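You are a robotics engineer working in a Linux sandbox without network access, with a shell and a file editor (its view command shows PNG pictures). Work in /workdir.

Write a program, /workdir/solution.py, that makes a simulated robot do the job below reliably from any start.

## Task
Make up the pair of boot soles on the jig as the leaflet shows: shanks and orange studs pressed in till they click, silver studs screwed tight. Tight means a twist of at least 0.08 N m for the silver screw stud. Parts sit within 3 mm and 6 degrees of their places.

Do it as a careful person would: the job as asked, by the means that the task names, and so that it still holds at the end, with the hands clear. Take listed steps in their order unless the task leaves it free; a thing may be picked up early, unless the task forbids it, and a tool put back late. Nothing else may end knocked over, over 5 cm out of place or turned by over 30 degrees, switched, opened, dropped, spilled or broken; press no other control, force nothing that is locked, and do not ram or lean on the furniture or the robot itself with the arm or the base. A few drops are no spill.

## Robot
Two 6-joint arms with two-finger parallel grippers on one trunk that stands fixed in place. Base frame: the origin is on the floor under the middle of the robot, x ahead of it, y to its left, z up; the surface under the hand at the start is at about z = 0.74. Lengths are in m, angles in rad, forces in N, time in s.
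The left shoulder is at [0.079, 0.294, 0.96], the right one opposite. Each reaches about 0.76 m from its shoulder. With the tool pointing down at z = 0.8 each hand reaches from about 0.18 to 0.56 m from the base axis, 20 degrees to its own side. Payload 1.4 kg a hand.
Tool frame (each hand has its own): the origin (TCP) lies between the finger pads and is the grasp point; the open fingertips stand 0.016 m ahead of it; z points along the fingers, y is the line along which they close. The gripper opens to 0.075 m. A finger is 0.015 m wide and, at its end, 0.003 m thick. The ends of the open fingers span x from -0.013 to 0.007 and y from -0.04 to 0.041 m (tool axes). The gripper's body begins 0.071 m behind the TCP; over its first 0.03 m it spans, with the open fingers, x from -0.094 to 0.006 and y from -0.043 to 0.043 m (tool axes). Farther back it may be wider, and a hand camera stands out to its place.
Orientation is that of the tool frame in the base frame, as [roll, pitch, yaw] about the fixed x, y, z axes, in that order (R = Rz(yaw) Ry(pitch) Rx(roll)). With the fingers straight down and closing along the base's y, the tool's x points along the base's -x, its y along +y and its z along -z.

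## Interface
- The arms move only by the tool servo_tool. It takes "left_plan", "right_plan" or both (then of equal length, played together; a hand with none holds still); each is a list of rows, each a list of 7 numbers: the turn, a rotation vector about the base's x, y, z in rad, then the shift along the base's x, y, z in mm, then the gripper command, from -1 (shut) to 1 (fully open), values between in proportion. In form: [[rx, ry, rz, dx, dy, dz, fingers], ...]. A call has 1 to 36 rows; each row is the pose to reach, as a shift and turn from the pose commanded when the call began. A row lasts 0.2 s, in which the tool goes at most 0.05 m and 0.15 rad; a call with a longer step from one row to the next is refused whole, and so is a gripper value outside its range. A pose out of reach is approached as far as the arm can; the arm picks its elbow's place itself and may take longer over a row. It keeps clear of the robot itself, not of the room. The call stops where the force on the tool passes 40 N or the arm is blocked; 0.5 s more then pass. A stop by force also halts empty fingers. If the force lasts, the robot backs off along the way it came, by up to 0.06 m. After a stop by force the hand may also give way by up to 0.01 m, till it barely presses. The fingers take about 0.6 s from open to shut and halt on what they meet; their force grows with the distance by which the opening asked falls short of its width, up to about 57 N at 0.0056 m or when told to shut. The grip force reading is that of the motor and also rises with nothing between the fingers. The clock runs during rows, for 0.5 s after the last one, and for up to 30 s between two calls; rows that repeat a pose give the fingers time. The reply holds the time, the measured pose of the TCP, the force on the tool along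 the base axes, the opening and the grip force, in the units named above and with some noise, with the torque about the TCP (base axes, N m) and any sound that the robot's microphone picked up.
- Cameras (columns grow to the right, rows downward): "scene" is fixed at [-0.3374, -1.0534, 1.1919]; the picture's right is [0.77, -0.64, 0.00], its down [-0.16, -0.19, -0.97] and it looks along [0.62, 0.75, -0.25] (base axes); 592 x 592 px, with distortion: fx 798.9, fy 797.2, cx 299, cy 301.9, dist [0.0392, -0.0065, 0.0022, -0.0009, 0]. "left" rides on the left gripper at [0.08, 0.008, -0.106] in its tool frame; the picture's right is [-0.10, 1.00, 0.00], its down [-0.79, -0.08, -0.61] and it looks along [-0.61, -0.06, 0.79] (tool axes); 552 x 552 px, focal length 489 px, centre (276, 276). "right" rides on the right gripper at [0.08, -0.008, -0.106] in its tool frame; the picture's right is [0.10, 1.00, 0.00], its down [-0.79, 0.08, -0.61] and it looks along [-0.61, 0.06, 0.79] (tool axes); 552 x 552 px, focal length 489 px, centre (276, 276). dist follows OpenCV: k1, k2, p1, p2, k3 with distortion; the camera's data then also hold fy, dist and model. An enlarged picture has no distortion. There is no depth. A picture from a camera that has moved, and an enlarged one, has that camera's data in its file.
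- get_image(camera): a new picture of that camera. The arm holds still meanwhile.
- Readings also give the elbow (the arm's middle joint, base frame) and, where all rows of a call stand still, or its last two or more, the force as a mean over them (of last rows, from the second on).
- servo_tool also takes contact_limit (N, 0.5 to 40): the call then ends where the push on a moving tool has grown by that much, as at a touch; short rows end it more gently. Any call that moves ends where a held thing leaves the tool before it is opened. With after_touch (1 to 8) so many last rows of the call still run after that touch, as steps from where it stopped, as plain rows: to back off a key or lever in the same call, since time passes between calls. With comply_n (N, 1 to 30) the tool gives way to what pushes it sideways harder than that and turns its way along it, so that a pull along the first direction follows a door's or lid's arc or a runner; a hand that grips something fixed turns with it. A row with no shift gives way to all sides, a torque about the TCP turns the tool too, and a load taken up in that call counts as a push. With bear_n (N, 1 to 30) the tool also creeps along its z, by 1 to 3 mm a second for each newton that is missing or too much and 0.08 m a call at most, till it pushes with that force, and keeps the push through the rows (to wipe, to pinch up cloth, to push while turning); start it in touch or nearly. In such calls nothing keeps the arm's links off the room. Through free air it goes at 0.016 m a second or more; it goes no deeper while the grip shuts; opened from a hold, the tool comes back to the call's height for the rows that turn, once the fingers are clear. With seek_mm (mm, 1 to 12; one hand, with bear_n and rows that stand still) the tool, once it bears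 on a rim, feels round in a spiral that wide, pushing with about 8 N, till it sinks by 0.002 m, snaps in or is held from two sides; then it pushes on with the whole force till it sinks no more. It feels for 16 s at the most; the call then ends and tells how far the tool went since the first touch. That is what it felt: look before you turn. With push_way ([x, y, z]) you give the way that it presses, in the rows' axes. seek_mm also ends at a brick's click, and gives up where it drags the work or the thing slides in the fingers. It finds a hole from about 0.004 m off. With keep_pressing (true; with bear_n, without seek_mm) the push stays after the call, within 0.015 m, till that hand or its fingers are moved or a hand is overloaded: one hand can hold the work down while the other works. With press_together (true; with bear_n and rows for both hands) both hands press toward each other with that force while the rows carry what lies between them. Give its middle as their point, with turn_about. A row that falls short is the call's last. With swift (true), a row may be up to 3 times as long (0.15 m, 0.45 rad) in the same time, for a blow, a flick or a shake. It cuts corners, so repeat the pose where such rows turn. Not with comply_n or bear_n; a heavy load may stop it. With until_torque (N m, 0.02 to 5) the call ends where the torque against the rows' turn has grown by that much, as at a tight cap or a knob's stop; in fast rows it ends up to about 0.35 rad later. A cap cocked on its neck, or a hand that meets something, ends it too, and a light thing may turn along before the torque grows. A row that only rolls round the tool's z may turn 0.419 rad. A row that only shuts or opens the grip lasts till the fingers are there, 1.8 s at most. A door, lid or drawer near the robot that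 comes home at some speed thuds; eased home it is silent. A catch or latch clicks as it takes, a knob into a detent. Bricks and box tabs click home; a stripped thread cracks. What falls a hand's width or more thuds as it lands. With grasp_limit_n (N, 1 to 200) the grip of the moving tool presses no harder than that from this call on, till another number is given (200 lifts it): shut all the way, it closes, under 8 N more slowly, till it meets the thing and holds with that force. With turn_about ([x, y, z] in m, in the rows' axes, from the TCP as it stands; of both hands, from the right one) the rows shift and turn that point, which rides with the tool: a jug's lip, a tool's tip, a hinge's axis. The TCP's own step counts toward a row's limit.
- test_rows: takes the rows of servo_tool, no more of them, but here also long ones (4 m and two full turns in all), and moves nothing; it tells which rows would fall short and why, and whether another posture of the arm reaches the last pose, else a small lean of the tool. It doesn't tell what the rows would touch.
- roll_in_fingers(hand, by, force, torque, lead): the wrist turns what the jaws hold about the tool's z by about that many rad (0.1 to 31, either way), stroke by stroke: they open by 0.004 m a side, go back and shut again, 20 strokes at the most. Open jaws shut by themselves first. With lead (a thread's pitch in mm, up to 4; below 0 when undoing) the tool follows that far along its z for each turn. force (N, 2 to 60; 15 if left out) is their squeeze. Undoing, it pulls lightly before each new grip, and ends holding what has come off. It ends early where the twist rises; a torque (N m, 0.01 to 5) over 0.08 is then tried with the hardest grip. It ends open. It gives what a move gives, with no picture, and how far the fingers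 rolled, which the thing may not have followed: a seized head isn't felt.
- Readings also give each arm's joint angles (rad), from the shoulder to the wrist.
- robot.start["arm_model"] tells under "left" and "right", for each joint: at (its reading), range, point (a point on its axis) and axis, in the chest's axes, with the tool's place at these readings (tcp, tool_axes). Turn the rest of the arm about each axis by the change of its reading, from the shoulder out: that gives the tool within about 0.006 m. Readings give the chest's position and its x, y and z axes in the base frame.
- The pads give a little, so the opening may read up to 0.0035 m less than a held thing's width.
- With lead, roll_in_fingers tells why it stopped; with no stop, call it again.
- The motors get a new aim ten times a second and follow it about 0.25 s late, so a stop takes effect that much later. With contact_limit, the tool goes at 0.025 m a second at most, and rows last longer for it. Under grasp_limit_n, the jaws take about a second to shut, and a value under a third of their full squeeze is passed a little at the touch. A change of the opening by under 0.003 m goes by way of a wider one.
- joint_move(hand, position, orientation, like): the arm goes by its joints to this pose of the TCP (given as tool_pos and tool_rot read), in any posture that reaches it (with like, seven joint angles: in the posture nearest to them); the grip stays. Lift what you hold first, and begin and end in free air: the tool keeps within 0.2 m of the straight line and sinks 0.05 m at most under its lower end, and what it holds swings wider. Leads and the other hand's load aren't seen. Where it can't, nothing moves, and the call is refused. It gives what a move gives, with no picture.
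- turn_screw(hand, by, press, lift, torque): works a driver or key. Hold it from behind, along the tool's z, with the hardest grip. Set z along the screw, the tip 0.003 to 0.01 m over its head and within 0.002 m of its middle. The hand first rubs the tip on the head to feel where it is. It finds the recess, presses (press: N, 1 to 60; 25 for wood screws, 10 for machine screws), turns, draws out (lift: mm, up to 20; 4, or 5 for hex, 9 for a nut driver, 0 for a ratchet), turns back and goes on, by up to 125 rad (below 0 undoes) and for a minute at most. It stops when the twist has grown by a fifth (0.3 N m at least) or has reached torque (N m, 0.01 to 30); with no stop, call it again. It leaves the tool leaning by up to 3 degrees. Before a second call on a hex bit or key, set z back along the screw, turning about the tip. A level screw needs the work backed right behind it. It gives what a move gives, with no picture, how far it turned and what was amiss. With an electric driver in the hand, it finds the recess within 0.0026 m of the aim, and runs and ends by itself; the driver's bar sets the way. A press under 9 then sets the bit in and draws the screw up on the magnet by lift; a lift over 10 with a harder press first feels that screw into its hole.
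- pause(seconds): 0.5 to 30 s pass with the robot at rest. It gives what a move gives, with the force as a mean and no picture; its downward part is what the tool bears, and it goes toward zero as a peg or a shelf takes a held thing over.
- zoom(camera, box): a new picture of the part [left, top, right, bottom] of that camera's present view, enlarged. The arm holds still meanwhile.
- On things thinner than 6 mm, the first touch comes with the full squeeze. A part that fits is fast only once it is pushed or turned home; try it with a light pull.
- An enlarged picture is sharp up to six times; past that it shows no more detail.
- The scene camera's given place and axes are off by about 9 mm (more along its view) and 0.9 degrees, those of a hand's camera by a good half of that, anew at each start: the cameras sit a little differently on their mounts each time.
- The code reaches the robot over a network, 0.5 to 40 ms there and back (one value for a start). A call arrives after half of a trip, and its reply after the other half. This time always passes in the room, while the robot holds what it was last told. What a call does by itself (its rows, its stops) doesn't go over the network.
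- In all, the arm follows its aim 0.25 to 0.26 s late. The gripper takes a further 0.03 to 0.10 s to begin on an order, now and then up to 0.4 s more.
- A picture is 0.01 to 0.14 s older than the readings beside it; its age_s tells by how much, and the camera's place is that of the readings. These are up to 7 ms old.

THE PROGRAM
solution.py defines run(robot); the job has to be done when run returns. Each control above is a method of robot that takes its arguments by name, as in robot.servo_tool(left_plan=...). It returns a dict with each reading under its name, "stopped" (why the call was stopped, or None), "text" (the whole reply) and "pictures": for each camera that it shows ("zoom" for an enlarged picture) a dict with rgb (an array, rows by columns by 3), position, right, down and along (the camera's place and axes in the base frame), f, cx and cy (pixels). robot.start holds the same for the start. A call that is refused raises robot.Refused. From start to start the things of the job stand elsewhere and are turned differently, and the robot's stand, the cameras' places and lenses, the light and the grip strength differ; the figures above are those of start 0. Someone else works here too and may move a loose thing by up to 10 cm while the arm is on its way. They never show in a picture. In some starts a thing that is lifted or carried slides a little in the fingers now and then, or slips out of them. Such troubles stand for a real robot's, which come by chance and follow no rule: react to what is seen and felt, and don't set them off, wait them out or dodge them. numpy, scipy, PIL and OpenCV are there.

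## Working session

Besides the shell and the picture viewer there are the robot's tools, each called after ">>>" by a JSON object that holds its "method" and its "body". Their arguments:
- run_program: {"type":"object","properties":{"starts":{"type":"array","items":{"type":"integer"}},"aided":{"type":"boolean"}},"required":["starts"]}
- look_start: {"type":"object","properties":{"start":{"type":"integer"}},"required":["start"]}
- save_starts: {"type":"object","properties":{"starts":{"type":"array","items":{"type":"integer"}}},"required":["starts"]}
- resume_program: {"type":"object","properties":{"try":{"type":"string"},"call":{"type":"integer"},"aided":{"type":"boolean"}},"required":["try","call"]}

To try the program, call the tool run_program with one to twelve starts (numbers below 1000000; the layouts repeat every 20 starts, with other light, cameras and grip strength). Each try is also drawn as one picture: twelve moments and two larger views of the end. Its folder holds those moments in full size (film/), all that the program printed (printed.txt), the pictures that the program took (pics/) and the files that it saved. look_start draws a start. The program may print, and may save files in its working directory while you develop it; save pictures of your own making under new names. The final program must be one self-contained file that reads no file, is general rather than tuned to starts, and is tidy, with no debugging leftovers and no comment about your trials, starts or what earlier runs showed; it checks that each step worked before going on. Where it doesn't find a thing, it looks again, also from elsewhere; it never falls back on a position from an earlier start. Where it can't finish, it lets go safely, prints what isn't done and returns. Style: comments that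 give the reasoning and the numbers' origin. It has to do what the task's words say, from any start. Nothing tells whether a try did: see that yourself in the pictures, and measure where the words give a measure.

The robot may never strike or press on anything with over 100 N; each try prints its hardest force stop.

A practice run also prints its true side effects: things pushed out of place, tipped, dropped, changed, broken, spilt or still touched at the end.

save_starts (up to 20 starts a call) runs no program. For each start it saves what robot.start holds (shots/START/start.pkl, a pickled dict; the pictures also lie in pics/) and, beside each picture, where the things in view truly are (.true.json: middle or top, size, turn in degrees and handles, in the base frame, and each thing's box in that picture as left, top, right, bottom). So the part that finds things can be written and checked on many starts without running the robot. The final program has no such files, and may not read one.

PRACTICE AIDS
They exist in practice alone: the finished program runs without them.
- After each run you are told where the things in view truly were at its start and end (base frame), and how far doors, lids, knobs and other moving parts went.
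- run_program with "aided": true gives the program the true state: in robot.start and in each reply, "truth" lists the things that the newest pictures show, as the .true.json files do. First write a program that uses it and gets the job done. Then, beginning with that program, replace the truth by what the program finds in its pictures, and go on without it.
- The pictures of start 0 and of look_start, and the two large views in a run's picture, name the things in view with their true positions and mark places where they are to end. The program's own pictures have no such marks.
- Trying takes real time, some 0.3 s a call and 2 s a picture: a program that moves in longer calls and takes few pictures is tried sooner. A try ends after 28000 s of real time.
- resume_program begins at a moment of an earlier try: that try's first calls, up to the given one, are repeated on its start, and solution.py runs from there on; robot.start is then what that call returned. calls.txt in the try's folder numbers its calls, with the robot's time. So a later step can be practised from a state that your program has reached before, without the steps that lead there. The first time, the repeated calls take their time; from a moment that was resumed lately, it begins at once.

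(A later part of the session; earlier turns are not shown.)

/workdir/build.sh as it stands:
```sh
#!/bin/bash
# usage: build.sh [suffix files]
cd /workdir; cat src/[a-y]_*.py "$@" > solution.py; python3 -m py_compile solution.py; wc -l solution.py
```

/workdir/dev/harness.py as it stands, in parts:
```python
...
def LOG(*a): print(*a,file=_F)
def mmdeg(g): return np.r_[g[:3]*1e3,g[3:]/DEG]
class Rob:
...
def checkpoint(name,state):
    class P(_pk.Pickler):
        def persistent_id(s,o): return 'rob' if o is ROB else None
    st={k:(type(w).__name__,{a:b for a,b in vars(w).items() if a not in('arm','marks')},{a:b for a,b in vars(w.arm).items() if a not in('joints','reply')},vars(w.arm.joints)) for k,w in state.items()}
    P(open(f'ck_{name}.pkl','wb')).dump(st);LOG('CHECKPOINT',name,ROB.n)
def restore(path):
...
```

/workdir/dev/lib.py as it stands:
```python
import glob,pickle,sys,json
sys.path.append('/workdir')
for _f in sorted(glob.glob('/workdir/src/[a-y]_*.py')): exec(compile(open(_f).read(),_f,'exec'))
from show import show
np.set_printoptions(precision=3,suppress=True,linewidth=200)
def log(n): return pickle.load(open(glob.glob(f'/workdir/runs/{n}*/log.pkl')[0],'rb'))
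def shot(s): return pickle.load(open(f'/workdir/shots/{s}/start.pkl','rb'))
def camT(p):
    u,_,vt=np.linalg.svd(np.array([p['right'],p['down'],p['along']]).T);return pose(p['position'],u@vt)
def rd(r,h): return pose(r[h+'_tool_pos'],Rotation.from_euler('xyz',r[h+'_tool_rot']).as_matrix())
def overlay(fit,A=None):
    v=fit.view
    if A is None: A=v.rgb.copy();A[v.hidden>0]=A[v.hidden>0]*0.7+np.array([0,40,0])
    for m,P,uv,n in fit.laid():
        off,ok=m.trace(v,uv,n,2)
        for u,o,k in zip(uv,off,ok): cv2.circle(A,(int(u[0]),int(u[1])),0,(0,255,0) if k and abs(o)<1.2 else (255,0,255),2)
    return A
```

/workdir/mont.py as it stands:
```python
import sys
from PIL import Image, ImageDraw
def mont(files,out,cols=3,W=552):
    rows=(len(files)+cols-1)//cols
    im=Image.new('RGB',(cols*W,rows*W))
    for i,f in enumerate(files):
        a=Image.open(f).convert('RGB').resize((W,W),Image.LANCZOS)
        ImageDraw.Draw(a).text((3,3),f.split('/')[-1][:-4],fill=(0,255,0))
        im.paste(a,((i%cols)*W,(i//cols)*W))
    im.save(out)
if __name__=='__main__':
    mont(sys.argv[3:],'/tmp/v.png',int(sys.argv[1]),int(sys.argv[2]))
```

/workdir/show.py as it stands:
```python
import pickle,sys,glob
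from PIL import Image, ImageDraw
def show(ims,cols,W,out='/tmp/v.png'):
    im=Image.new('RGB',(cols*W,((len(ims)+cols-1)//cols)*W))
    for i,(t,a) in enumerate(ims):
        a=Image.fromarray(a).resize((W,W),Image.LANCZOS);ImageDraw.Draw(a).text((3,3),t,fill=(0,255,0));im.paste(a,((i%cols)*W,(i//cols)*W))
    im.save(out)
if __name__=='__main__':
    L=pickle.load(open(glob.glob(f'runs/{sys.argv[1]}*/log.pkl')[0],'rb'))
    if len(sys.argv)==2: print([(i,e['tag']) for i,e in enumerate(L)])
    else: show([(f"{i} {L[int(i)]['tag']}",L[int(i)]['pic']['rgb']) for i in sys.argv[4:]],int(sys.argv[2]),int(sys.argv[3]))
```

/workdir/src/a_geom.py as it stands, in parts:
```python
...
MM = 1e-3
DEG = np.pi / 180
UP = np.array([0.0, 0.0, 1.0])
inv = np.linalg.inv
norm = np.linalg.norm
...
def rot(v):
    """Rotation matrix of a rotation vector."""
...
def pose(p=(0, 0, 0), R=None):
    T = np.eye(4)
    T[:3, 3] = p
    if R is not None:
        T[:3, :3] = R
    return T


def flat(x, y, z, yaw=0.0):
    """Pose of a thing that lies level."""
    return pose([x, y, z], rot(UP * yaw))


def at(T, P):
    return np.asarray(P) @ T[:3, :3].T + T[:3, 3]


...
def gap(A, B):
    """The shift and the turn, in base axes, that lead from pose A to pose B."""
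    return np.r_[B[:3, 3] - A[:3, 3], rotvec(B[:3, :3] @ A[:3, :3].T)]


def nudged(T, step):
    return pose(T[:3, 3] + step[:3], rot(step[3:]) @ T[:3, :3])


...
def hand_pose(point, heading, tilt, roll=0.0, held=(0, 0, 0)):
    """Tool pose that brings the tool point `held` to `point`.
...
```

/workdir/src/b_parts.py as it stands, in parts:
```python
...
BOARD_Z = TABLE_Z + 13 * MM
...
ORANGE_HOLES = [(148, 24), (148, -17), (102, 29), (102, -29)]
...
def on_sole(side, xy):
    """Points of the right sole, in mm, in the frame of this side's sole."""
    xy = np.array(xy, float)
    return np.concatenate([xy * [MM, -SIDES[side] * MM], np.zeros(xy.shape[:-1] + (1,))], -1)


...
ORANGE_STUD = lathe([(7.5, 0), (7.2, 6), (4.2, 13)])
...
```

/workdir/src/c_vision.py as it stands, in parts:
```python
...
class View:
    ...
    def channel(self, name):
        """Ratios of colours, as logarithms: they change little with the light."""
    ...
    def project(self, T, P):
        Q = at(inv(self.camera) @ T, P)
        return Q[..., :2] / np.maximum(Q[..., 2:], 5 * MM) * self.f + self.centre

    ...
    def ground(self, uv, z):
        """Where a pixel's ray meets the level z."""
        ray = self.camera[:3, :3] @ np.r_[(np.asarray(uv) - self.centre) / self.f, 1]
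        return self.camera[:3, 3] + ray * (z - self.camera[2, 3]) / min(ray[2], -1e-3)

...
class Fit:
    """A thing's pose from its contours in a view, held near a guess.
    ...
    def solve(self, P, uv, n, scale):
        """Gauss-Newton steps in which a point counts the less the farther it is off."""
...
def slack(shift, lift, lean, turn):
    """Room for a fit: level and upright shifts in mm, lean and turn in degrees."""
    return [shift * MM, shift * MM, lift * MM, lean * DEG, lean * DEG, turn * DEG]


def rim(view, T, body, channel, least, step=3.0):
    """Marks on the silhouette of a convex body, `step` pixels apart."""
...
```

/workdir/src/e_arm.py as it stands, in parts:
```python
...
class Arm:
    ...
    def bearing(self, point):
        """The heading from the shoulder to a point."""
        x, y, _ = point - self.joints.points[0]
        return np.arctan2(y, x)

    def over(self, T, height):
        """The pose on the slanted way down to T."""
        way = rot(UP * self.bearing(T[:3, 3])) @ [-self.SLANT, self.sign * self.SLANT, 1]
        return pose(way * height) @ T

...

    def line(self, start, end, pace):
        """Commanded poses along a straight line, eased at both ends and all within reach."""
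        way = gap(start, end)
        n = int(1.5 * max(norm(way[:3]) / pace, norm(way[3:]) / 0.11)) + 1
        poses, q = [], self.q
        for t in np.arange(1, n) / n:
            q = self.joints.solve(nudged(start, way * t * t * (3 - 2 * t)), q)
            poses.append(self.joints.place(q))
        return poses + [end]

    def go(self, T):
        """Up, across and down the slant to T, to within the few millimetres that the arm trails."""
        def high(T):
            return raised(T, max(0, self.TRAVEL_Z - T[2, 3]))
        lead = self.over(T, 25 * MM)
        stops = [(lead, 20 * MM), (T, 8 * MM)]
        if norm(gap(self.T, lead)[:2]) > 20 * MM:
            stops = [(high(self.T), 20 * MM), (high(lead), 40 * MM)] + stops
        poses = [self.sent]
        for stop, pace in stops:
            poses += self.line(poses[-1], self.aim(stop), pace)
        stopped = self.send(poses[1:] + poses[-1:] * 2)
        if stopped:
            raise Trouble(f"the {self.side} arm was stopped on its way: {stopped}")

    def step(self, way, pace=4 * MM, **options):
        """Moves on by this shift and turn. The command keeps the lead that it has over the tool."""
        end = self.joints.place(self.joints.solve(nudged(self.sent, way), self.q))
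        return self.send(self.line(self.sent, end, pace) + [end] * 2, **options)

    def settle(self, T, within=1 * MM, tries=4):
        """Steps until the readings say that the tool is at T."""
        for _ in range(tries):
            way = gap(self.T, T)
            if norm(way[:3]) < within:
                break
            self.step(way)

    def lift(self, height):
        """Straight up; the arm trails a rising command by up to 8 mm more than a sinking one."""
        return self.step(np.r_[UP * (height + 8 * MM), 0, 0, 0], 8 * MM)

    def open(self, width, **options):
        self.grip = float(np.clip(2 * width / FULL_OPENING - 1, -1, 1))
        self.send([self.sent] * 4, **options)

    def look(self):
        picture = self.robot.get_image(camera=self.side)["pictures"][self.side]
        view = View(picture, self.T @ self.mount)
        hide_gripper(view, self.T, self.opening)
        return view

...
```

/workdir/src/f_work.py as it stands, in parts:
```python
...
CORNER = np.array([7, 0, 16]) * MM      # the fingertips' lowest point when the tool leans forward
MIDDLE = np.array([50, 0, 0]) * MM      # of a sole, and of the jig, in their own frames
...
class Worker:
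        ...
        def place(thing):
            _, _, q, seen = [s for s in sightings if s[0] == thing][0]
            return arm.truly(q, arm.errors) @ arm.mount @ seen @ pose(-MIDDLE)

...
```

```bash
cd /workdir; cut -c1-250 runs/011_start0/dev.txt; ls runs/011_start0; head -20 runs/011_start0/calls.txt | cut -c1-200
```

```text
#1 t=4.0  left go<park<run  (17, array([-43.8, 163.2, -17.7])) -> [298.1 363.2 961.0] F [0.3, 0.7, 0.4] M [0.05, 0.06, -0.02] w 0.0749 0.1  {'left_mean force': [0.28, 0.55, 0.8], 'right_mean force': [0.41, -0.04, -0.33]} 3.6s
#2 t=7.6  right go<search<survey  (15, array([96.2, 73.8, -47.9])) -> [409.8 -40.3 912.3] F [0.5, 1.1, 0.5] M [0.01, 0.04, 0.03] w 0.0749 0.0  {'left_mean force': [-0.22, 0.53, 0.56], 'right_mean force': [0.82, -0.02, 0.65]} 3.0s
#3 pic 1 right ['_look', 'search']
   fit spot_jig share 0.99 n 300 x [-16.8 0.4 11.9 0.5 -1.1 -1.6] doubt [0.2 0.1 0.2 0.2 0.1 0.0] T [505.2 23.3 762.4] [0.5 -1.1 0.4]
   fit spot_jig share 0.99 n 300 x [-4.8 -0.4 11.9 0.5 -1.1 0.4] doubt [0.2 0.1 0.2 0.2 0.1 0.0] T [505.2 23.3 762.4] [0.5 -1.1 0.4]
   fit spot_jig share 0.99 n 300 x [-4.7 -0.8 11.9 0.5 -1.0 2.4] doubt [0.2 0.1 0.2 0.2 0.1 0.0] T [505.2 23.3 762.4] [0.5 -1.1 0.4]
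   mount 0.99 [5.7 2.5 -8.2 -0.2 0.1 0.3]
#4 t=15.0  right go<look_round<survey  (31, array([93.4, 12.2, -47.6])) -> [504.9 -28.6 863.9] F [-1.4, -1.8, -0.8] M [-0.02, -0.03, 0.05] w 0.0749 0.3  {'left_mean force': [0.05, 0.43, 0.56], 'right_mean force': [-4.26, -2.68, -0.94]} 6.1s
#5 pic 2 right ['_look', 'look_round']
   fit look_round share 0.99 n 217 x [4.0 -10.5 -1.5 0.0 -0.0 -0.0] doubt [0.1 0.2 0.3 0.1 0.1 0.1] T [509.4 12.8 760.9] [0.5 -1.1 0.4]
   mount 0.98 [5.8 2.4 -8.1 -0.2 0.1 0.3]
#6 t=21.0  right go<look_round<survey  (26, array([100.8, 1.0, -23.0])) -> [602.4 -28.5 840.8] F [-2.4, -1.7, 0.3] M [0.01, 0.03, 0.0] w 0.0749 0.1  {'left_mean force': [0.05, 0.47, 0.46], 'right_mean force': [-2.68, -1.46, 0.05]} 4.6s
#7 pic 3 right ['_look', 'look_round']
   fit look_round share 0.98 n 141 x [-2.5 -5.5 -6.2 -0.1 -0.2 -0.4] doubt [0.4 0.2 0.3 0.1 0.1 0.1] T [502.9 18.2 755.9] [0.4 -1.3 -0.0]
   mount 0.98 [5.8 2.4 -8.1 -0.2 0.0 0.3]
#8 t=27.1  right go<search<survey  (27, array([-194.1, -373.3, 70.7])) -> [409.9 -400.5 913.0] F [0.3, 0.2, 0.7] M [0.04, 0.02, 0.03] w 0.0749 0.0  {'left_mean force': [-0.3, 0.18, 0.5], 'right_mean force': [-0.06, -0.74, 1.34]} 4.8s
#9 pic 4 right ['_look', 'search']
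   fit spot_sole share 1.00 n 547 x [-8.7 2.2 10.0 -1.0 -0.4 -0.0] doubt [0.2 0.1 0.4 0.2 0.1 0.0] T [491.1 -442.7 771.1] [-1.0 -0.5 6.0]
   mount 0.97 [5.8 2.5 -8.1 -0.2 0.0 0.3]
#10 t=32.3  right go<look_round<survey  (20, array([120.4, -37.6, -88.1])) -> [529.6 -438.3 824.6] F [-0.4, -0.1, 1.0] M [0.0, 0.02, -0.01] w 0.0749 0.0  {'left_mean force': [-0.06, 0.39, 0.57], 'right_mean force': [-0.81, -0.16, 1.22]} 4.0s
#11 pic 5 right ['_look', 'look_round']
   fit look_round share 0.96 n 357 x [-3.4 -0.2 -6.1 -0.1 -0.5 -0.2] doubt [0.2 0.1 0.2 0.1 0.1 0.1] T [487.8 -443.1 764.6] [-1.1 -1.0 5.7]
   mount 0.99 [5.8 2.5 -8.1 -0.2 0.0 0.3]
errors [0.0 0.6 0.4 0.8 -0.8 0.5 0.1 -0.5 1.2 -0.1 -0.7] mount [74.1 -9.7 -96.9] jig [503.9 19.0 750.9] [-0.0 -0.1 0.1] sole [491.9 -439.5 761.9] [-0.1 0.0 5.7]
CHECKPOINT survey_right 11
#12 t=34.2  right open<take_sole<run  (4, array([0.0, 0.0, 0.0])) -> [529.7 -438.2 824.6] F [-1.0, -0.1, 0.3] M [0.0, 0.05, 0.03] w 0.0749 0.1  {'left_mean force': [-0.09, 0.49, 0.51], 'right_mean force': [-0.43, -0.39, 0.57]} 1.4s
#13 t=37.6  right go<take_sole<run  (14, array([-8.2, -10.5, -30.3])) -> [519.7 -448.0 793.2] F [-1.3, 0.4, 0.7] M [0.02, -0.01, 0.05] w 0.0749 0.1  {'left_mean force': [-0.28, 0.44, 0.29], 'right_mean force': [-1.23, 0.21, 0.98]} 2.7s
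#14 pic 6 right ['_look', 'take_sole']
   fit take_sole share 0.96 n 400 x [0.5 0.6 -0.8 0.1 -0.2 0.1] doubt [0.2 0.0 0.1 0.1 0.0 0.0] T [492.3 -438.9 760.9] [-0.0 -0.2 5.8]
#15 t=40.1  right step<settle<take_sole  (9, array([7.9, 3.1, -15.9])) -> [528.8 -444.6 777.1] F [-1.3, 0.1, 0.1] M [0.0, 0.05, 0.06] w 0.0749 0.1  {'left_mean force': [-0.04, 0.05, 0.5], 'right_mean force': [-0.86, -0.19, 0.55]} 2.2s
#16 t=41.5  right step<settle<take_sole  (4, array([0.8, 0.8, -4.7])) -> [528.6 -444.3 772.1] F [-1.8, 1.0, 0.8] M [0.01, 0.05, -0.01] w 0.0749 0.0  {'left_mean force': [-0.1, 0.3, 0.08], 'right_mean force': [-3.37, 0.93, 1.33]} 3.1s
#17 t=42.6  right step<settle<take_sole  (3, array([1.0, 0.5, 0.3])) -> [531.3 -444.8 772.9] F [-0.9, 0.2, 0.5] M [-0.03, 0.01, 0.0] w 0.0749 0.1  {'left_mean force': [0.06, 0.09, 0.28], 'right_mean force': [0.9, -0.42, 0.64]} 2.1s
#18 t=43.8  right step<settle<take_sole  (3, array([-1.7, 1.0, -0.5])) -> [531.1 -444.5 772.2] F [-0.1, 0.2, 1.8] M [0.09, 0.0, 0.02] w 0.0749 0.0  {'left_mean force': [-0.21, 0.22, 0.18], 'right_mean force': [1.4, -0.92, 1.5]} 4.1s
#19 t=45.3  right open<take_sole<run  (4, array([0.0, 0.0, 0.0])) -> [530.5 -443.5 772.0] F [0.2, -0.4, 2.3] M [-0.01, 0.02, 0.04] w 0.0508 56.4  {'left_mean force': [-0.24, 0.06, 0.38], 'right_mean force': [-0.52, -0.22, 1.31]} 8.7s
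#20 t=47.7  right step<lift<take_sole  (9, array([-0.0, 0.0, 33.0])) -> [522.3 -441.0 790.9] F [0.1, -0.8, -1.7] M [-0.06, 0.0, -0.01] w 0.0508 56.4  {'left_mean force': [-0.01, 0.13, 0.31], 'right_mean force': [-0.13, 0.05, -3.33]} 6.9s
#21 pic 7 right ['_look', 'take_sole']
   fit take_sole share 0.97 n 317 x [2.2 -1.9 0.2 -0.3 -0.1 -1.5] doubt [0.1 0.0 0.1 0.1 0.0 0.0] T [485.6 -435.7 781.3] [0.8 1.9 4.4]
#22 t=53.6  right go<seat_sole<run  (26, array([9.4, 400.0, 7.3])) -> [532.0 -47.1 805.1] F [-2.4, -1.5, -1.8] M [0.0, 0.05, 0.06] w 0.0508 56.4  {'left_mean force': [-0.2, 0.03, 0.1], 'right_mean force': [-0.64, -0.85, -0.75]} 8.5s
#23 pic 8 right ['_look', 'see_sole_over_jig']
   fit see_sole_over_jig share 0.99 n 330 x [0.6 0.0 -0.2 0.0 -0.0 0.0] doubt [0.1 0.0 0.1 0.1 0.0 0.0] T [495.2 -45.4 793.1] [-0.7 1.4 0.5]
   fit see_sole_over_jig share 0.97 n 34 x [1.1 -0.3 0.4 0.0 -0.2 -0.1] doubt [1.4 0.7 0.7 0.4 0.3 0.4] T [505.0 18.8 751.2] [-0.0 -0.2 0.1]
#24 t=55.9  right step<seat_sole<run  (8, array([9.2, 8.6, -5.0])) -> [543.6 -36.8 799.0] F [0.1, 0.5, -1.6] M [0.01, 0.05, 0.01] w 0.0508 56.9  {'left_mean force': [0.01, 0.41, 0.39], 'right_mean force': [2.1, 1.28, -1.41]} 3.1s
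#25 pic 9 right ['_look', 'see_sole_over_jig']
   fit see_sole_over_jig share 0.98 n 327 x [0.0 -0.0 -0.0 0.0 0.0 0.0] doubt [0.1 0.0 0.1 0.1 0.0 0.0] T [507.1 -34.8 785.9] [0.3 -0.3 -0.0]
   fit see_sole_over_jig share 0.89 n 32 x [1.3 0.1 0.6 0.0 -0.1 -0.1] doubt [1.4 0.7 0.7 0.3 0.3 0.4] T [505.2 19.2 751.4] [0.0 -0.2 0.1]
#26 t=58.7  right step<seat_sole<run  (10, array([-1.9, 0.1, -9.5])) -> [541.7 -36.6 790.2] F [1.0, 0.1, -1.3] M [-0.03, 0.12, 0.02] w 0.0508 57.2  {'left_mean force': [-0.42, -0.15, 0.09], 'right_mean force': [1.92, 0.95, -1.22]} 3.5s
#27 pic 10 right ['_look', 'see_sole_over_jig']
   fit see_sole_over_jig share 0.98 n 328 x [0.0 0.0 -0.0 -0.0 0.0 0.0] doubt [0.1 0.0 0.1 0.1 0.0 0.0] T [505.2 -34.8 777.1] [0.0 -0.1 0.1]
   fit see_sole_over_jig share 0.90 n 27 x [1.1 0.2 0.6 0.0 -0.1 -0.0] doubt [1.5 0.8 0.7 0.3 0.3 0.4] T [505.0 19.3 751.4] [-0.0 -0.2 0.1]
#28 t=62.6  right step<seat_sole<run  (16, array([-0.1, 0.1, -17.7])) -> [541.7 -36.7 774.5] F [0.0, -0.7, -0.6] M [0.02, 0.07, 0.03] w 0.0508 57.1  {'left_mean force': [-0.2, 0.22, 0.03], 'right_mean force': [0.27, -0.21, -1.0]} 5.5s
#29 pic 11 right ['_look', 'see_sole_over_jig']
   fit see_sole_over_jig share 0.93 n 311 x [-0.0 0.0 0.0 -0.0 0.0 0.0] doubt [0.1 0.0 0.1 0.1 0.0 0.0] T [505.2 -35.1 761.4] [-0.1 -0.2 0.1]
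   fit see_sole_over_jig share 1.00 n 19 x [0.4 0.2 0.3 -0.0 -0.1 0.0] doubt [1.8 1.3 0.7 0.4 0.3 0.5] T [504.3 19.2 751.1] [-0.0 -0.2 0.2]
#30 t=64.3  right open<seat_sole<run  (4, array([0.0, 0.0, 0.0])) -> [542.5 -35.5 775.6] F [-4.5, -3.8, 0.1] M [0.03, 0.02, 0.06] w 0.0616 0.1  {'left_mean force': [-0.28, 0.27, 0.19], 'right_mean force': [-1.51, -0.77, -0.01]} 1.7s
#31 t=66.8  right step<lift<seat_sole  (10, array([-0.0, -0.0, 38.0])) -> [545.3 -34.5 809.1] F [1.3, 0.1, -1.3] M [0.02, -0.02, 0.04] w 0.0616 0.0  {'left_mean force': [-0.39, 0.03, 0.39], 'right_mean force': [0.15, -0.21, -1.32]} 2.8s
#32 pic 12 right ['_look', 'seat_sole']
   fit seat_sole share 0.92 n 361 x [0.2 -0.2 0.3 -0.1 -0.1 -0.1] doubt [0.2 0.0 0.1 0.1 0.1 0.0] T [504.6 -34.9 760.4] [-0.1 -0.2 0.1]
#33 t=73.0  right go<park<run  (27, array([-243.3, -329.6, 142.7])) -> [303.1 -363.2 959.5] F [-0.6, -0.5, 0.2] M [0.01, 0.02, -0.01] w 0.0616 0.2  {'left_mean force': [-0.35, 0.27, 0.3], 'right_mean force': [0.25, -0.24, 1.25]} 5.4s
CHECKPOINT sole_right 33
#34 t=78.2  left go<search<survey  (23, array([110.0, -320.0, -50.0])) -> [408.4 39.8 913.0] F [-2.2, 0.8, -0.8] M [0.0, 0.04, -0.01] w 0.0749 0.0  {'left_mean force': [-3.52, 2.46, -0.7], 'right_mean force': [-0.53, -0.39, 0.58]} 5.7s
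#35 pic 13 left ['_look', 'search']
   fit spot_jig share 0.89 n 315 x [1.5 0.4 -0.6 -5.5 1.8 -0.0] doubt [0.2 0.1 0.3 0.2 0.1 0.1] T [497.5 10.6 752.4] [-5.5 1.6 4.0]
   fit spot_jig share 0.89 n 315 x [3.5 2.1 -0.6 -5.5 1.7 2.0] doubt [0.2 0.1 0.3 0.2 0.1 0.1] T [497.5 10.6 752.4] [-5.5 1.6 4.0]
   fit spot_jig share 0.89 n 317 x [-0.5 -1.2 -0.7 -5.4 1.9 -2.0] doubt [0.2 0.1 0.3 0.2 0.1 0.1] T [497.5 10.6 752.4] [-5.5 1.6 4.0]
   mount 0.98 [5.4 0.3 0.2 0.2 0.4 -0.1]
#36 t=85.5  left go<look_round<survey  (30, array([86.4, 30.0, -62.4])) -> [496.9 71.8 851.6] F [-0.6, -0.2, -0.4] M [0.01, -0.02, -0.03] w 0.0749 0.1  {'left_mean force': [-2.63, 1.37, 0.22], 'right_mean force': [-0.45, -0.36, 0.29]} 6.6s
#37 pic 14 left ['_look', 'look_round']
   fit look_round share 0.69 n 149 x [8.3 4.5 0.6 -1.6 0.8 -0.4] doubt [0.2 0.3 0.4 0.2 0.3 0.2] T [505.5 16.1 753.0] [-7.1 2.3 3.5]
#38 t=91.4  left go<look_round<survey  (26, array([99.1, 4.3, -27.9])) -> [593.8 75.9 820.0] F [-1.2, 1.3, 0.2] M [0.02, 0.06, -0.01] w 0.0749 0.0  {'left_mean force': [-3.27, 1.49, 0.23], 'right_mean force': [-0.21, 0.0, 0.33]} 5.1s
#39 pic 15 left ['_look', 'look_round']
   fit look_round share 0.75 n 115 x [4.1 -4.7 2.2 -2.4 -2.0 -1.1] doubt [0.5 0.4 0.4 0.1 0.2 0.2] T [502.0 7.1 753.1] [-7.9 -0.6 3.0]
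   mount 0.96 [5.5 0.3 0.2 0.2 0.4 -0.1]
#40 t=97.1  left go<search<survey  (25, array([-185.5, 325.7, 90.3])) -> [409.2 400.7 911.5] F [0.3, -0.2, 1.4] M [-0.05, 0.03, 0.01] w 0.0749 0.0  {'left_mean force': [0.57, 0.27, 0.88], 'right_mean force': [-0.32, -0.43, 0.26]} 5.0s
#41 pic 16 left ['_look', 'search']
   fit spot_sole share 0.98 n 532 x [1.2 0.0 0.3 -2.1 0.2 0.2] doubt [0.3 0.1 0.4 0.2 0.1 0.0] T [513.2 365.9 762.0] [-2.1 0.2 2.2]
   mount 0.98 [5.5 0.2 0.2 0.2 0.4 -0.1]
#42 t=102.4  left go<look_round<survey  (20, array([143.3, -30.7, -97.7])) -> [550.7 369.1 812.5] F [-1.1, -0.4, 0.9] M [0.01, 0.02, -0.07] w 0.0749 0.0  {'left_mean force': [-2.2, 0.0, 0.76], 'right_mean force': [-0.11, -0.58, 0.17]} 4.5s
#43 pic 17 left ['_look', 'look_round']
   fit look_round share 0.98 n 378 x [1.8 -7.1 -5.4 -1.7 -0.3 -2.5] doubt [0.2 0.0 0.1 0.1 0.1 0.0] T [515.2 360.9 756.5] [-3.8 -0.2 -0.3]
   mount 0.96 [5.5 0.2 0.2 0.1 0.4 -0.2]
errors [0.2 2.8 2.0 0.4 2.5 -3.2 -0.9 0.4 1.5 0.5 -3.6] mount [74.4 7.1 -107.0] jig [500.9 32.7 751.2] [-0.4 -0.0 0.5] sole [500.6 368.6 762.9] [-0.2 1.2 -1.3]
CHECKPOINT survey_left 43
#44 t=104.3  left open<take_sole<run  (4, array([0.0, 0.0, 0.0])) -> [550.8 369.0 812.5] F [-1.3, 0.3, 0.0] M [-0.02, 0.01, -0.02] w 0.0749 0.1  {'left_mean force': [-1.42, 0.11, 0.51], 'right_mean force': [-0.23, -0.07, 0.67]} 1.5s
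#45 t=107.2  left go<take_sole<run  (12, array([-11.0, 2.1, -25.1])) -> [539.6 373.4 787.6] F [-1.7, -0.6, 0.2] M [0.04, 0.01, -0.03] w 0.0749 0.0  {'left_mean force': [-2.53, -0.13, 0.55], 'right_mean force': [-0.26, 0.18, 0.29]} 2.6s
#46 pic 18 left ['_look', 'take_sole']
   fit take_sole share 0.96 n 398 x [2.0 0.4 1.6 0.1 -0.2 0.1] doubt [0.2 0.0 0.1 0.1 0.0 0.0] T [502.6 368.9 764.3] [-0.1 1.0 -1.2]
#47 t=109.8  left step<settle<take_sole  (9, array([9.2, -4.8, -12.3])) -> [549.6 367.7 775.7] F [-1.3, -0.3, 1.2] M [0.01, 0.02, -0.03] w 0.0749 0.1  {'left_mean force': [-3.29, 0.28, 0.96], 'right_mean force': [-0.15, -0.3, 0.47]} 2.3s
#48 t=111.3  left step<settle<take_sole  (5, array([0.5, -0.7, -5.9])) -> [552.7 366.7 771.8] F [-0.9, 0.0, -0.1] M [-0.01, 0.0, -0.04] w 0.0749 0.1  {'left_mean force': [-1.49, -0.39, 0.89], 'right_mean force': [-0.04, -0.11, 0.56]} 2.1s
#49 t=112.7  left step<settle<take_sole  (4, array([-2.6, 0.2, -2.1])) -> [551.9 366.7 770.1] F [0.1, -0.1, 1.2] M [0.0, 0.02, -0.02] w 0.0749 0.0  {'left_mean force': [-0.95, 0.1, 1.42], 'right_mean force': [-0.17, -0.34, 0.21]} 3.6s
#50 t=113.8  left step<settle<take_sole  (3, array([-1.8, 0.2, -0.4])) -> [551.0 366.9 770.4] F [-0.9, 0.1, 1.4] M [-0.03, 0.02, -0.02] w 0.0749 0.2  {'left_mean force': [-1.33, -0.23, 1.05], 'right_mean force': [-0.48, 0.2, 0.3]} 5.0s
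#51 t=115.3  left open<take_sole<run  (4, array([0.0, 0.0, 0.0])) -> [551.0 366.9 770.4] F [0.6, 0.3, 1.2] M [-0.06, 0.0, 0.07] w 0.0509 56.6  {'left_mean force': [0.06, 0.31, 0.82], 'right_mean force': [-0.27, -0.15, 0.22]} 5.2s
#52 t=117.7  left step<lift<take_sole  (9, array([-0.0, -0.0, 33.0])) -> [538.4 364.4 785.0] F [0.3, 0.4, -2.7] M [-0.02, 0.03, -0.01] w 0.0509 56.6  {'left_mean force': [-0.37, 0.3, -3.11], 'right_mean force': [-0.1, -0.15, 0.22]} 5.1s
#53 pic 19 left ['_look', 'take_sole']
   fit take_sole share 0.99 n 321 x [1.2 1.0 0.9 0.1 -0.3 1.5] doubt [0.1 0.0 0.1 0.1 0.0 0.0] T [490.7 366.1 781.0] [-0.4 3.7 0.1]
#54 t=122.8  left go<seat_sole<run  (22, array([-7.7, -287.6, 8.2])) -> [531.4 83.4 801.6] F [-1.4, 0.7, -1.6] M [0.03, 0.08, -0.03] w 0.0509 56.7  {'left_mean force': [-1.48, 1.03, -0.87], 'right_mean force': [0.05, -0.06, 0.27]} 6.9s
#55 pic 20 left ['_look', 'see_sole_over_jig']
   fit see_sole_over_jig share 0.98 n 315 x [0.1 -0.0 -0.1 0.0 -0.0 0.0] doubt [0.1 0.0 0.1 0.1 0.0 0.0] T [489.5 97.3 793.4] [0.0 2.0 0.4]
   fit see_sole_over_jig share 1.00 n 9 x [-0.9 -2.0 -0.1 -0.0 0.0 -0.1] doubt [1.6 0.8 0.9 0.5 0.5 0.5] T [500.0 30.8 751.1] [-0.4 -0.0 0.4]
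#56 t=125.1  left step<seat_sole<run  (8, array([9.3, -11.2, -5.6])) -> [542.6 71.4 795.4] F [-1.2, 1.0, -1.2] M [-0.02, 0.09, 0.01] w 0.0509 56.0  {'left_mean force': [-1.57, 1.37, -0.84], 'right_mean force': [-0.08, 0.23, 0.54]} 3.1s
#57 pic 21 left ['_look', 'see_sole_over_jig']
   fit see_sole_over_jig share 0.98 n 315 x [0.0 -0.0 -0.0 0.0 0.0 0.0] doubt [0.1 0.0 0.1 0.1 0.0 0.0] T [501.5 85.7 785.9] [-0.4 -0.4 0.3]
   fit see_sole_over_jig share 0.00 n 0 x [0.0 0.0 0.0 0.0 0.0 0.0] doubt [2.0 2.0 1.0 0.5 0.5 0.5] T [500.9 32.7 751.2] [-0.4 -0.0 0.5]
#58 t=127.8  left step<seat_sole<run  (10, array([-1.0, 1.2, -10.3])) -> [543.7 71.3 794.4] F [-0.2, -0.1, 1.1] M [0.01, 0.14, -0.05] w 0.0509 56.5  {'left_mean force': [-0.55, 0.89, 0.79], 'right_mean force': [-0.11, -0.13, 0.13]} 4.4s
#59 pic 22 left ['_look', 'see_sole_over_jig']
   fit see_sole_over_jig share 0.98 n 321 x [0.1 0.0 -0.1 -0.0 0.9 -0.0] doubt [0.1 0.0 0.1 0.1 0.0 0.0] T [502.7 85.5 785.4] [-0.6 0.1 0.5]
   fit see_sole_over_jig share 0.00 n 0 x [0.0 0.0 0.0 0.0 0.0 0.0] doubt [2.0 2.0 1.0 0.5 0.5 0.5] T [500.9 32.7 751.2] [-0.4 -0.0 0.5]
#60 t=132.9  left step<seat_sole<run  (22, array([-2.3, 1.2, -26.5])) -> [551.2 68.1 787.4] F [-1.9, 1.4, 6.9] M [0.04, 0.24, 0.02] w 0.0511 56.1  {'left_mean force': [-1.95, 1.25, 6.65], 'right_mean force': [-0.29, 0.02, -0.11]} 9.1s
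#61 pic 23 left ['_look', 'see_sole_over_jig']
   fit see_sole_over_jig share 0.84 n 320 x [0.3 -0.1 -0.7 -0.1 8.4 -0.4] doubt [0.1 0.1 0.1 0.1 0.0 0.0] T [511.2 82.9 783.7] [-1.7 6.2 -0.2]
   fit see_sole_over_jig share 1.00 n 3 x [0.5 -1.4 0.1 0.0 -0.0 -0.1] doubt [1.9 0.8 1.0 0.5 0.5 0.5] T [501.3 31.4 751.3] [-0.4 -0.1 0.4]
#62 t=134.6  left open<seat_sole<run  (4, array([0.0, 0.0, 0.0])) -> [550.8 68.3 781.3] F [-0.6, 0.1, 2.8] M [0.02, 0.04, -0.01] w 0.062 0.1  {'left_mean force': [-0.3, 0.3, 2.64], 'right_mean force': [-0.57, -0.08, 0.21]} 2.0s
#63 t=137.1  left step<lift<seat_sole  (10, array([-0.0, 0.0, 38.0])) -> [543.6 71.2 795.8] F [0.4, 0.4, -0.3] M [-0.03, -0.07, 0.01] w 0.062 0.1  {'left_mean force': [0.92, -0.5, -1.45], 'right_mean force': [-0.26, -0.09, -0.26]} 2.9s
#64 pic 24 left ['_look', 'seat_sole']
   fit seat_sole share 0.12 n 47 x [2.0 1.8 3.9 2.1 -1.8 0.5] doubt [1.0 0.2 0.6 0.4 0.2 0.1] T [503.0 86.9 762.2] [1.7 -1.9 0.9]
#65 t=143.3  left go<park<run  (27, array([-230.9, 284.5, 157.9])) -> [313.7 355.0 962.6] F [-0.5, 1.3, 0.7] M [0.02, 0.03, -0.02] w 0.062 0.1  {'left_mean force': [-0.18, 0.45, 0.55], 'right_mean force': [-0.33, 0.02, 0.1]} 5.6s
CHECKPOINT sole_left 65
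calls.txt
ck_sole_left.pkl
ck_sole_right.pkl
ck_survey_left.pkl
ck_survey_right.pkl
dev.txt
film
film.png
o001.jpg
o002.jpg
o003.jpg
o004.jpg
o005.jpg
o006.jpg
o007.jpg
o008.jpg
o009.jpg
o010.jpg
o011.jpg
o012.jpg
o013.jpg
o014.jpg
o015.jpg
o016.jpg
o017.jpg
o018.jpg
o019.jpg
o020.jpg
o021.jpg
o022.jpg
o023.jpg
o024.jpg
pics
printed.txt
solution.py
v001.pkl
v002.pkl
v003.pkl
v004.pkl
v005.pkl
v006.pkl
v007.pkl
v008.pkl
v009.pkl
v010.pkl
v011.pkl
v012.pkl
v013.pkl
v014.pkl
v015.pkl
v016.pkl
v017.pkl
v018.pkl
v019.pkl
v020.pkl
v021.pkl
v022.pkl
v023.pkl
v024.pkl
1 4.0 s servo_tool
2 7.6 s servo_tool
3 7.6 s get_image
4 15.0 s servo_tool
5 15.0 s get_image
6 21.0 s servo_tool
7 21.0 s get_image
8 27.1 s servo_tool
9 27.1 s get_image
10 32.3 s servo_tool
11 32.3 s get_image
12 34.2 s servo_tool
13 37.6 s servo_tool
14 37.7 s get_image
15 40.1 s servo_tool
16 41.5 s servo_tool
17 42.6 s servo_tool
18 43.8 s servo_tool
19 45.3 s servo_tool
20 47.7 s servo_tool
```

```bash
cd /workdir; R=runs/011_start0; python3 mont.py 4 450 $R/o006.jpg $R/o008.jpg $R/o010.jpg $R/o012.jpg $R/o013.jpg $R/o014.jpg $R/o015.jpg $R/o020.jpg
```

```text
(no output)
```

View /tmp/v.png

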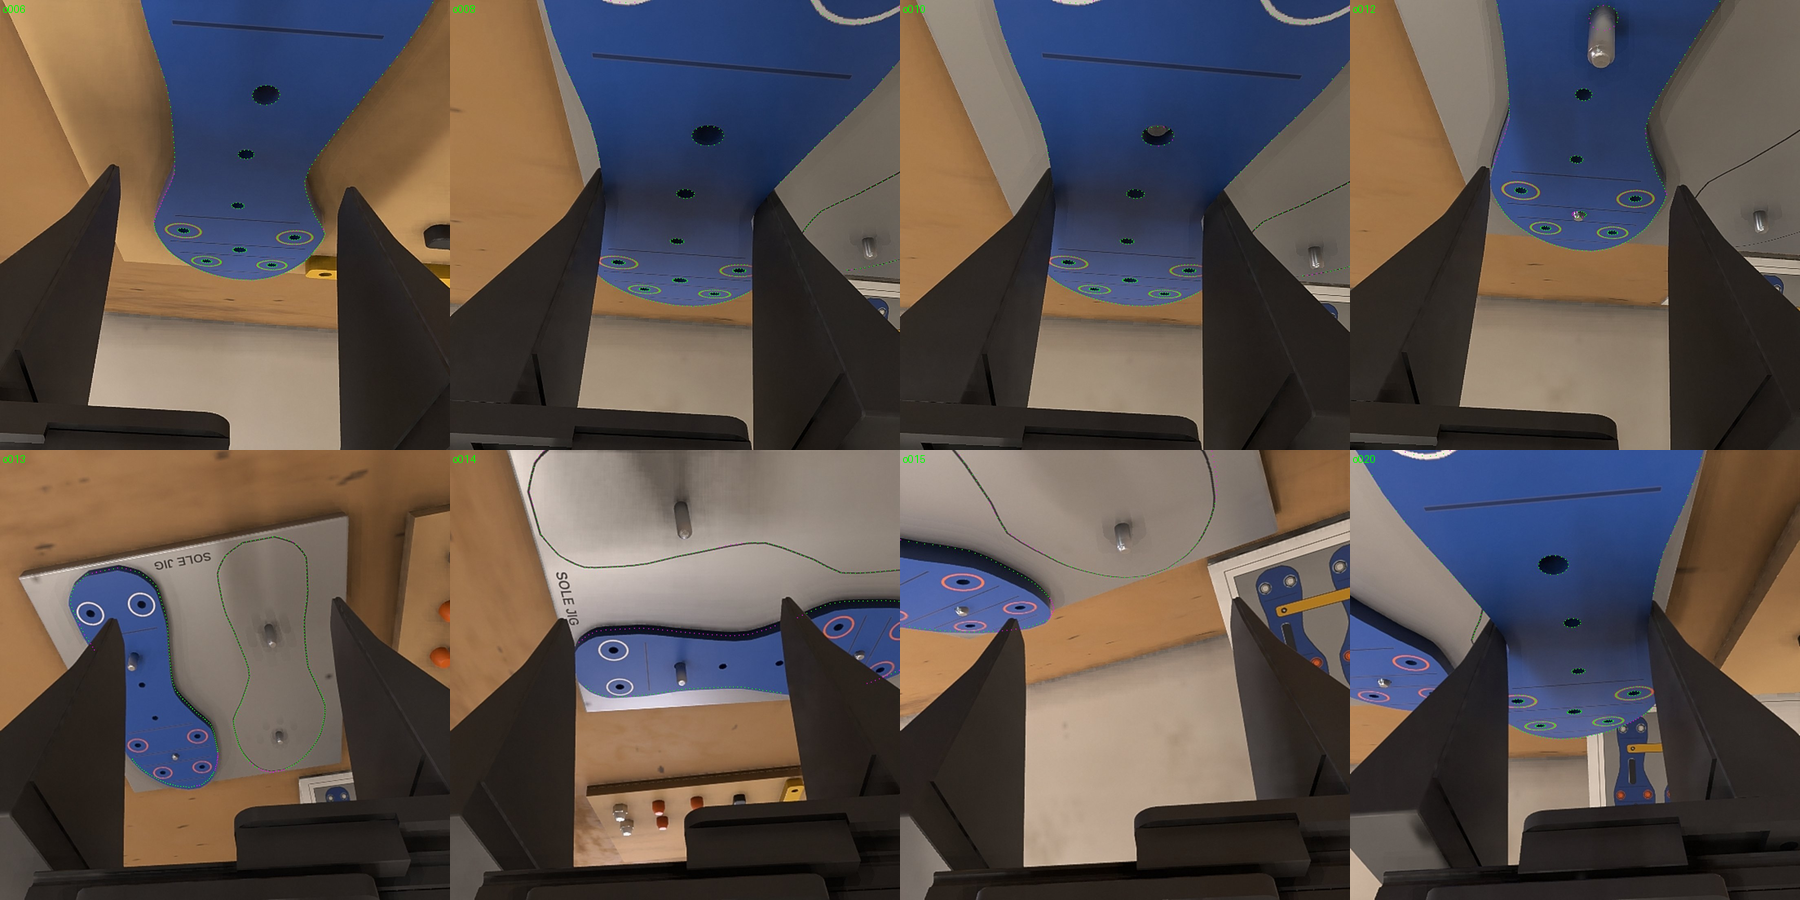

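```bash
cd /workdir; python3 - <<'E'
exec(open('dev/lib.py').read())
L=log('007');M=log('008');N=log('006')
def crop(e,b): return np.ascontiguousarray(e['pic']['rgb'][b[1]:b[3],b[0]:b[2]])
show([(str(i),L[i]['pic']['rgb']) for i in(28,29,31,32,8,16)]+[('s',crop(N[18],(100,60,400,360))),('s',crop(N[37],(100,40,400,340)))],4,450)
E
```

```text
(no output)
```

View /tmp/v.png

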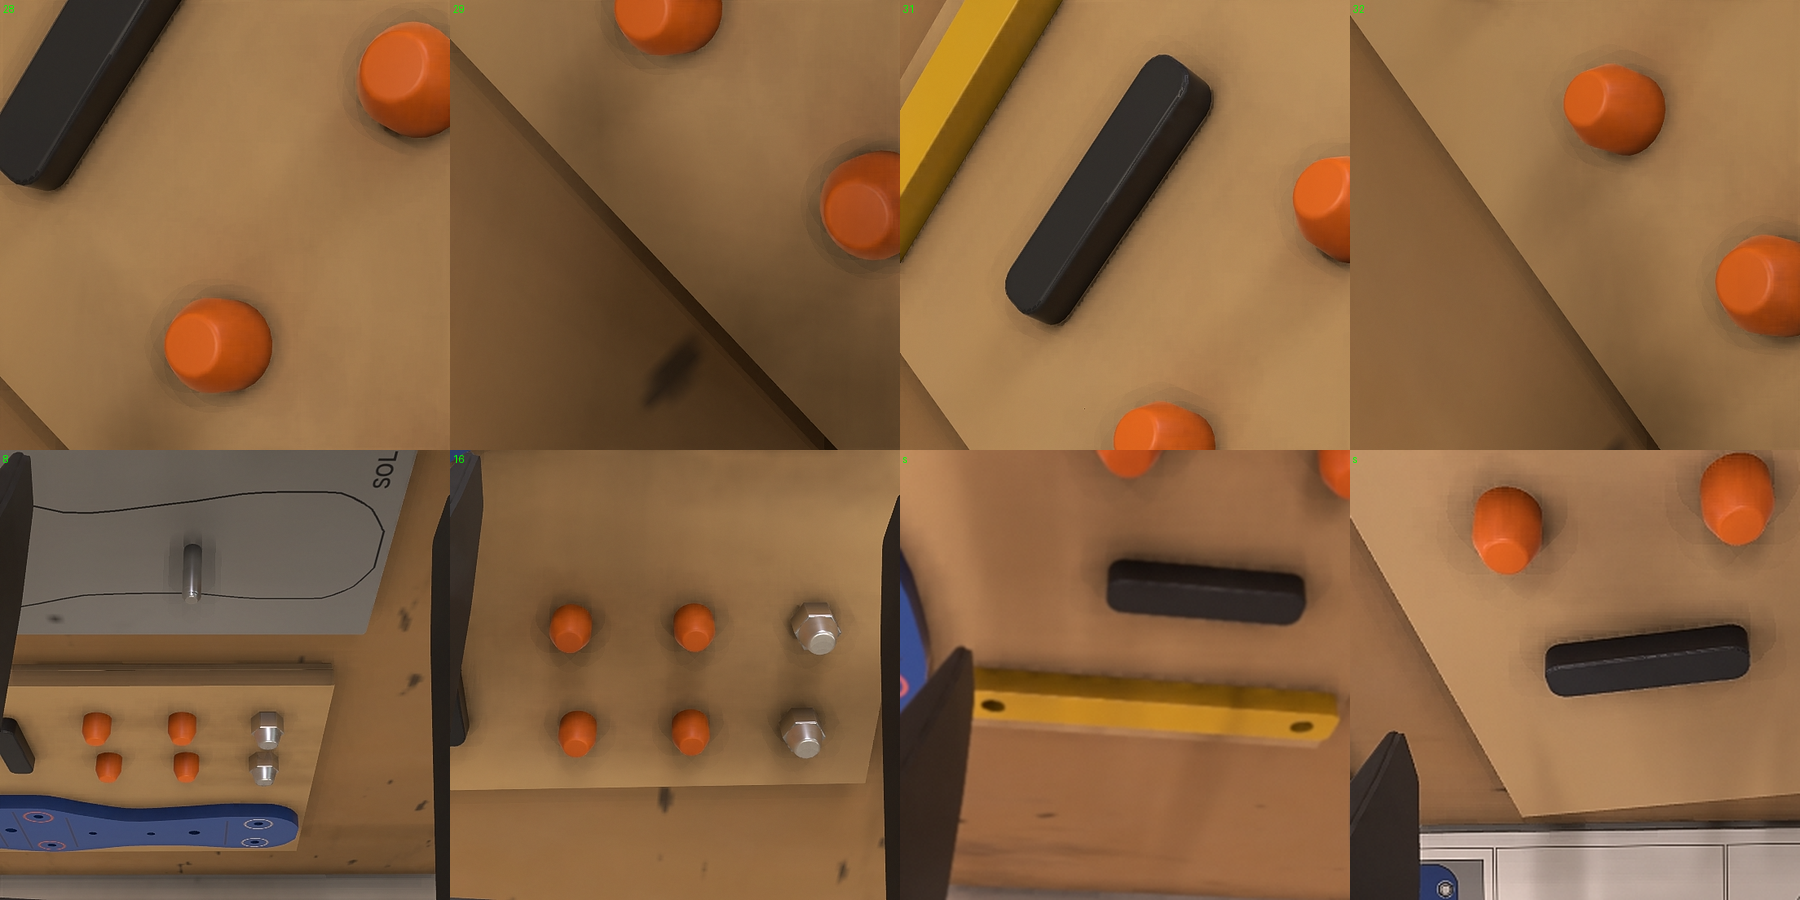

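```bash
cd /workdir; cat >> src/c_vision.py <<'E'
def find_bodies(view, mask, body, z, yaws=(0.0,)):
    """Poses, on the level z, at which a convex body's silhouette covers a blob of the mask."""
    mask = cv2.morphologyEx((mask & (view.hidden == 0)).astype(np.uint8), cv2.MORPH_OPEN, np.ones((3, 3)))
    count, labels, stats, centres = cv2.connectedComponentsWithStats(mask)
    found = []
    for k in np.flatnonzero(stats[1:, cv2.CC_STAT_AREA] > 60) + 1:
        x, y, _ = view.ground(centres[k] + 0.5, z + body[:, 2].max() / 2)
        blob, best = labels == k, (0, None)
        for yaw in yaws:
            drawn = np.zeros_like(mask)
            uv = view.project(flat(x, y, z, yaw), body) - 0.5
            cv2.fillPoly(drawn, [cv2.convexHull(np.round(uv).astype(np.int32))], 1)
            drawn = (drawn > 0) & (view.hidden == 0)
            best = max(best, ((drawn & blob).sum() / (drawn | blob).sum(), flat(x, y, z, yaw)), key=lambda b: b[0])
        if best[0] > 0.5:
            found.append(best[1])
    return found


E
python3 - <<'E'
s=open('/workdir/src/e_arm.py').read()
a=s.index("    def line(self");b=s.index("    def go(self")
s=s[:a]+'''    def line(self, start, end, pace):
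        """Commanded poses along a straight line, all within reach."""
        way = gap(start, end)
        n = int(max(norm(way[:3]) / pace, norm(way[3:]) / 0.125)) + 1
        poses, q = [], self.q
        for t in np.arange(1, n) / n:
            q = self.joints.solve(nudged(start, way * t), q)
            poses.append(self.joints.place(q))
        return poses + [end]

'''+s[b:]
s=s.replace("stops = [(lead, 20 * MM), (T, 8 * MM)]","stops = [(lead, 20 * MM), (T, 7 * MM)]").replace("pace=4 * MM, **options","pace=3 * MM, **options")
open('/workdir/src/e_arm.py','w').write(s)
E
cat > dev/e7.py <<'E'
def zoomat(side,box): ROB.zoom(camera=side,box=[int(b) for b in box])
def run(robot):
    global ROB
    ROB=Rob(robot,33)
    W=restore('/workdir/runs/011_start0/ck_sole_right.pkl');w=W['right'];arm=w.arm;L=W['left'].arm
    arm.open(0.075)
    arm.go(hand_pose(np.array([0.44,-0.31,0.89]),0,0));v=arm.look()
    mk=lambda v,T:[rim(v,T,ORANGE_STUD,'orange',0.12)]
    S=[Fit(v,mk,T,slack(3,0.3,0.01,0.01),search=6).T for T in find_bodies(v,v.channel('orange')>0.55,ORANGE_STUD,BOARD_Z)]
    S.sort(key=lambda T:T[0,3]-T[1,3]*0.1);stud=S[0]
    grip=lambda T:hand_pose(T[:3,3]+UP*1.5*MM,arm.bearing(T[:3,3]),45*DEG,held=CORNER)
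    arm.open(0.034)
    arm.go(arm.over(grip(stud),16*MM));v=arm.look();stud=Fit(v,mk,stud,slack(1.2,1,0.3,0.01),search=16).T
    zoomat('right',[200,130,350,280])
    arm.step(gap(arm.T,arm.over(grip(stud),4*MM)));v=arm.look();stud=Fit(v,mk,stud,slack(1.2,1,0.3,0.01),search=16).T
    LOG('miss',mmdeg(gap(arm.T,grip(stud))))
    arm.settle(grip(stud),tries=2);LOG('miss',mmdeg(gap(arm.T,grip(stud))))
    zoomat('right',[200,130,350,280])
    held=inv(arm.T)@stud
    arm.open(0)
    zoomat('right',[200,130,350,280])
    arm.lift(25*MM);v=arm.look()
    zoomat('right',[200,130,350,280])
    f=Fit(v,mk,arm.T@held,slack(1.5,1.5,3,0.01),search=16);held=inv(arm.T)@f.T;LOG('held',held[:3,3]*1e3)
    hole=lambda sole:at(sole,on_sole('right',ORANGE_HOLES[1]))
    def tool(sole,h):
        T=grip(pose(hole(sole)));axis=(T@held)[:3,2]
        T=pose(R=rot(np.cross(axis,sole[:3,2])))@T
        return pose(hole(sole)+UP*h-(T@held)[:3,3])@T
    L.open(0.075);L.go(hand_pose(np.array([0.60,0.10,0.815]),-70*DEG,38*DEG))
    arm.go(arm.over(tool(w.sole,7*MM),12*MM));v=arm.look()
    f=Fit(v,w.marks,w.sole,slack(2,2,1,1),MIDDLE,16);sole=f.T
    L.look()
    arm.step(gap(arm.T,arm.over(tool(sole,7*MM),2*MM)));v=arm.look()
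    f=Fit(v,w.marks,sole,slack(2,2,1,1),MIDDLE,16);sole=f.T;LOG('miss',mmdeg(gap(arm.T,tool(sole,7*MM))))
    zoomat('right',[200,130,350,280]);L.look()
    w.held=held;w.sole=sole
    checkpoint('stud',W)
E
./build.sh dev/harness.py dev/e7.py
```

```text
894 solution.py
```

>>> {"method": "resume_program", "body": {"try": "011_start0", "call": 33}}

```text
start 0: the program ran to its end; ended at 103 s after 26 calls; force stops 0; side effects: sole stud right is still touched; picture: runs/012_start0/film.png
truly, at the start (base frame, m): left boot sole middle [0.575, 0.362, 0.757], turned -92.0 degrees; right boot sole middle [0.552, -0.437, 0.757], turned -84.0 degrees; yellow clamp bar middle [0.645, -0.313, 0.758], turned -86.0 degrees; black shank middle [0.616, 0.234, 0.754], turned 0.0 degrees; orange stud middle [0.521, 0.209, 0.756], turned -90.0 degrees; orange stud middle [0.52, 0.259, 0.756], turned -90.0 degrees; orange stud middle [0.566, 0.209, 0.756], turned -90.0 degrees; orange stud middle [0.565, 0.259, 0.756], turned -90.0 degrees; silver screw stud middle [0.476, 0.208, 0.757], turned -90.0 degrees; silver screw stud middle [0.475, 0.258, 0.757], turned -90.0 degrees; black shank middle [0.584, -0.306, 0.754], turned 4.0 degrees; orange stud middle [0.488, -0.288, 0.756], turned -86.0 degrees; orange stud middle [0.491, -0.337, 0.756], turned -86.0 degrees; orange stud middle [0.533, -0.285, 0.756], turned -86.0 degrees; orange stud middle [0.536, -0.335, 0.756], turned -86.0 degrees; silver screw stud middle [0.443, -0.29, 0.757], turned -86.0 degrees
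truly, at the end (base frame, m): left boot sole middle [0.575, 0.362, 0.757], turned -92.0 degrees; right boot sole middle [0.567, -0.039, 0.756], turned -90.0 degrees; yellow clamp bar middle [0.645, -0.313, 0.758], turned -86.0 degrees; black shank middle [0.616, 0.234, 0.754], turned 0.0 degrees; orange stud middle [0.521, 0.209, 0.756], turned -90.0 degrees; orange stud middle [0.52, 0.259, 0.756], turned -90.0 degrees; orange stud middle [0.566, 0.209, 0.756], turned -90.0 degrees; orange stud middle [0.565, 0.259, 0.756], turned -90.0 degrees; silver screw stud middle [0.476, 0.208, 0.757], turned -90.0 degrees; silver screw stud middle [0.475, 0.258, 0.757], turned -90.0 degrees; black shank middle [0.584, -0.306, 0.754], turned 4.0 degrees; orange stud middle [0.66, -0.056, 0.774], turned -66.0 degrees; orange stud middle [0.491, -0.337, 0.756], turned -86.0 degrees; orange stud middle [0.533, -0.285, 0.756], turned -86.0 degrees; orange stud middle [0.536, -0.335, 0.756], turned -86.0 degrees; silver screw stud middle [0.443, -0.29, 0.757], turned -86.0 degrees
```

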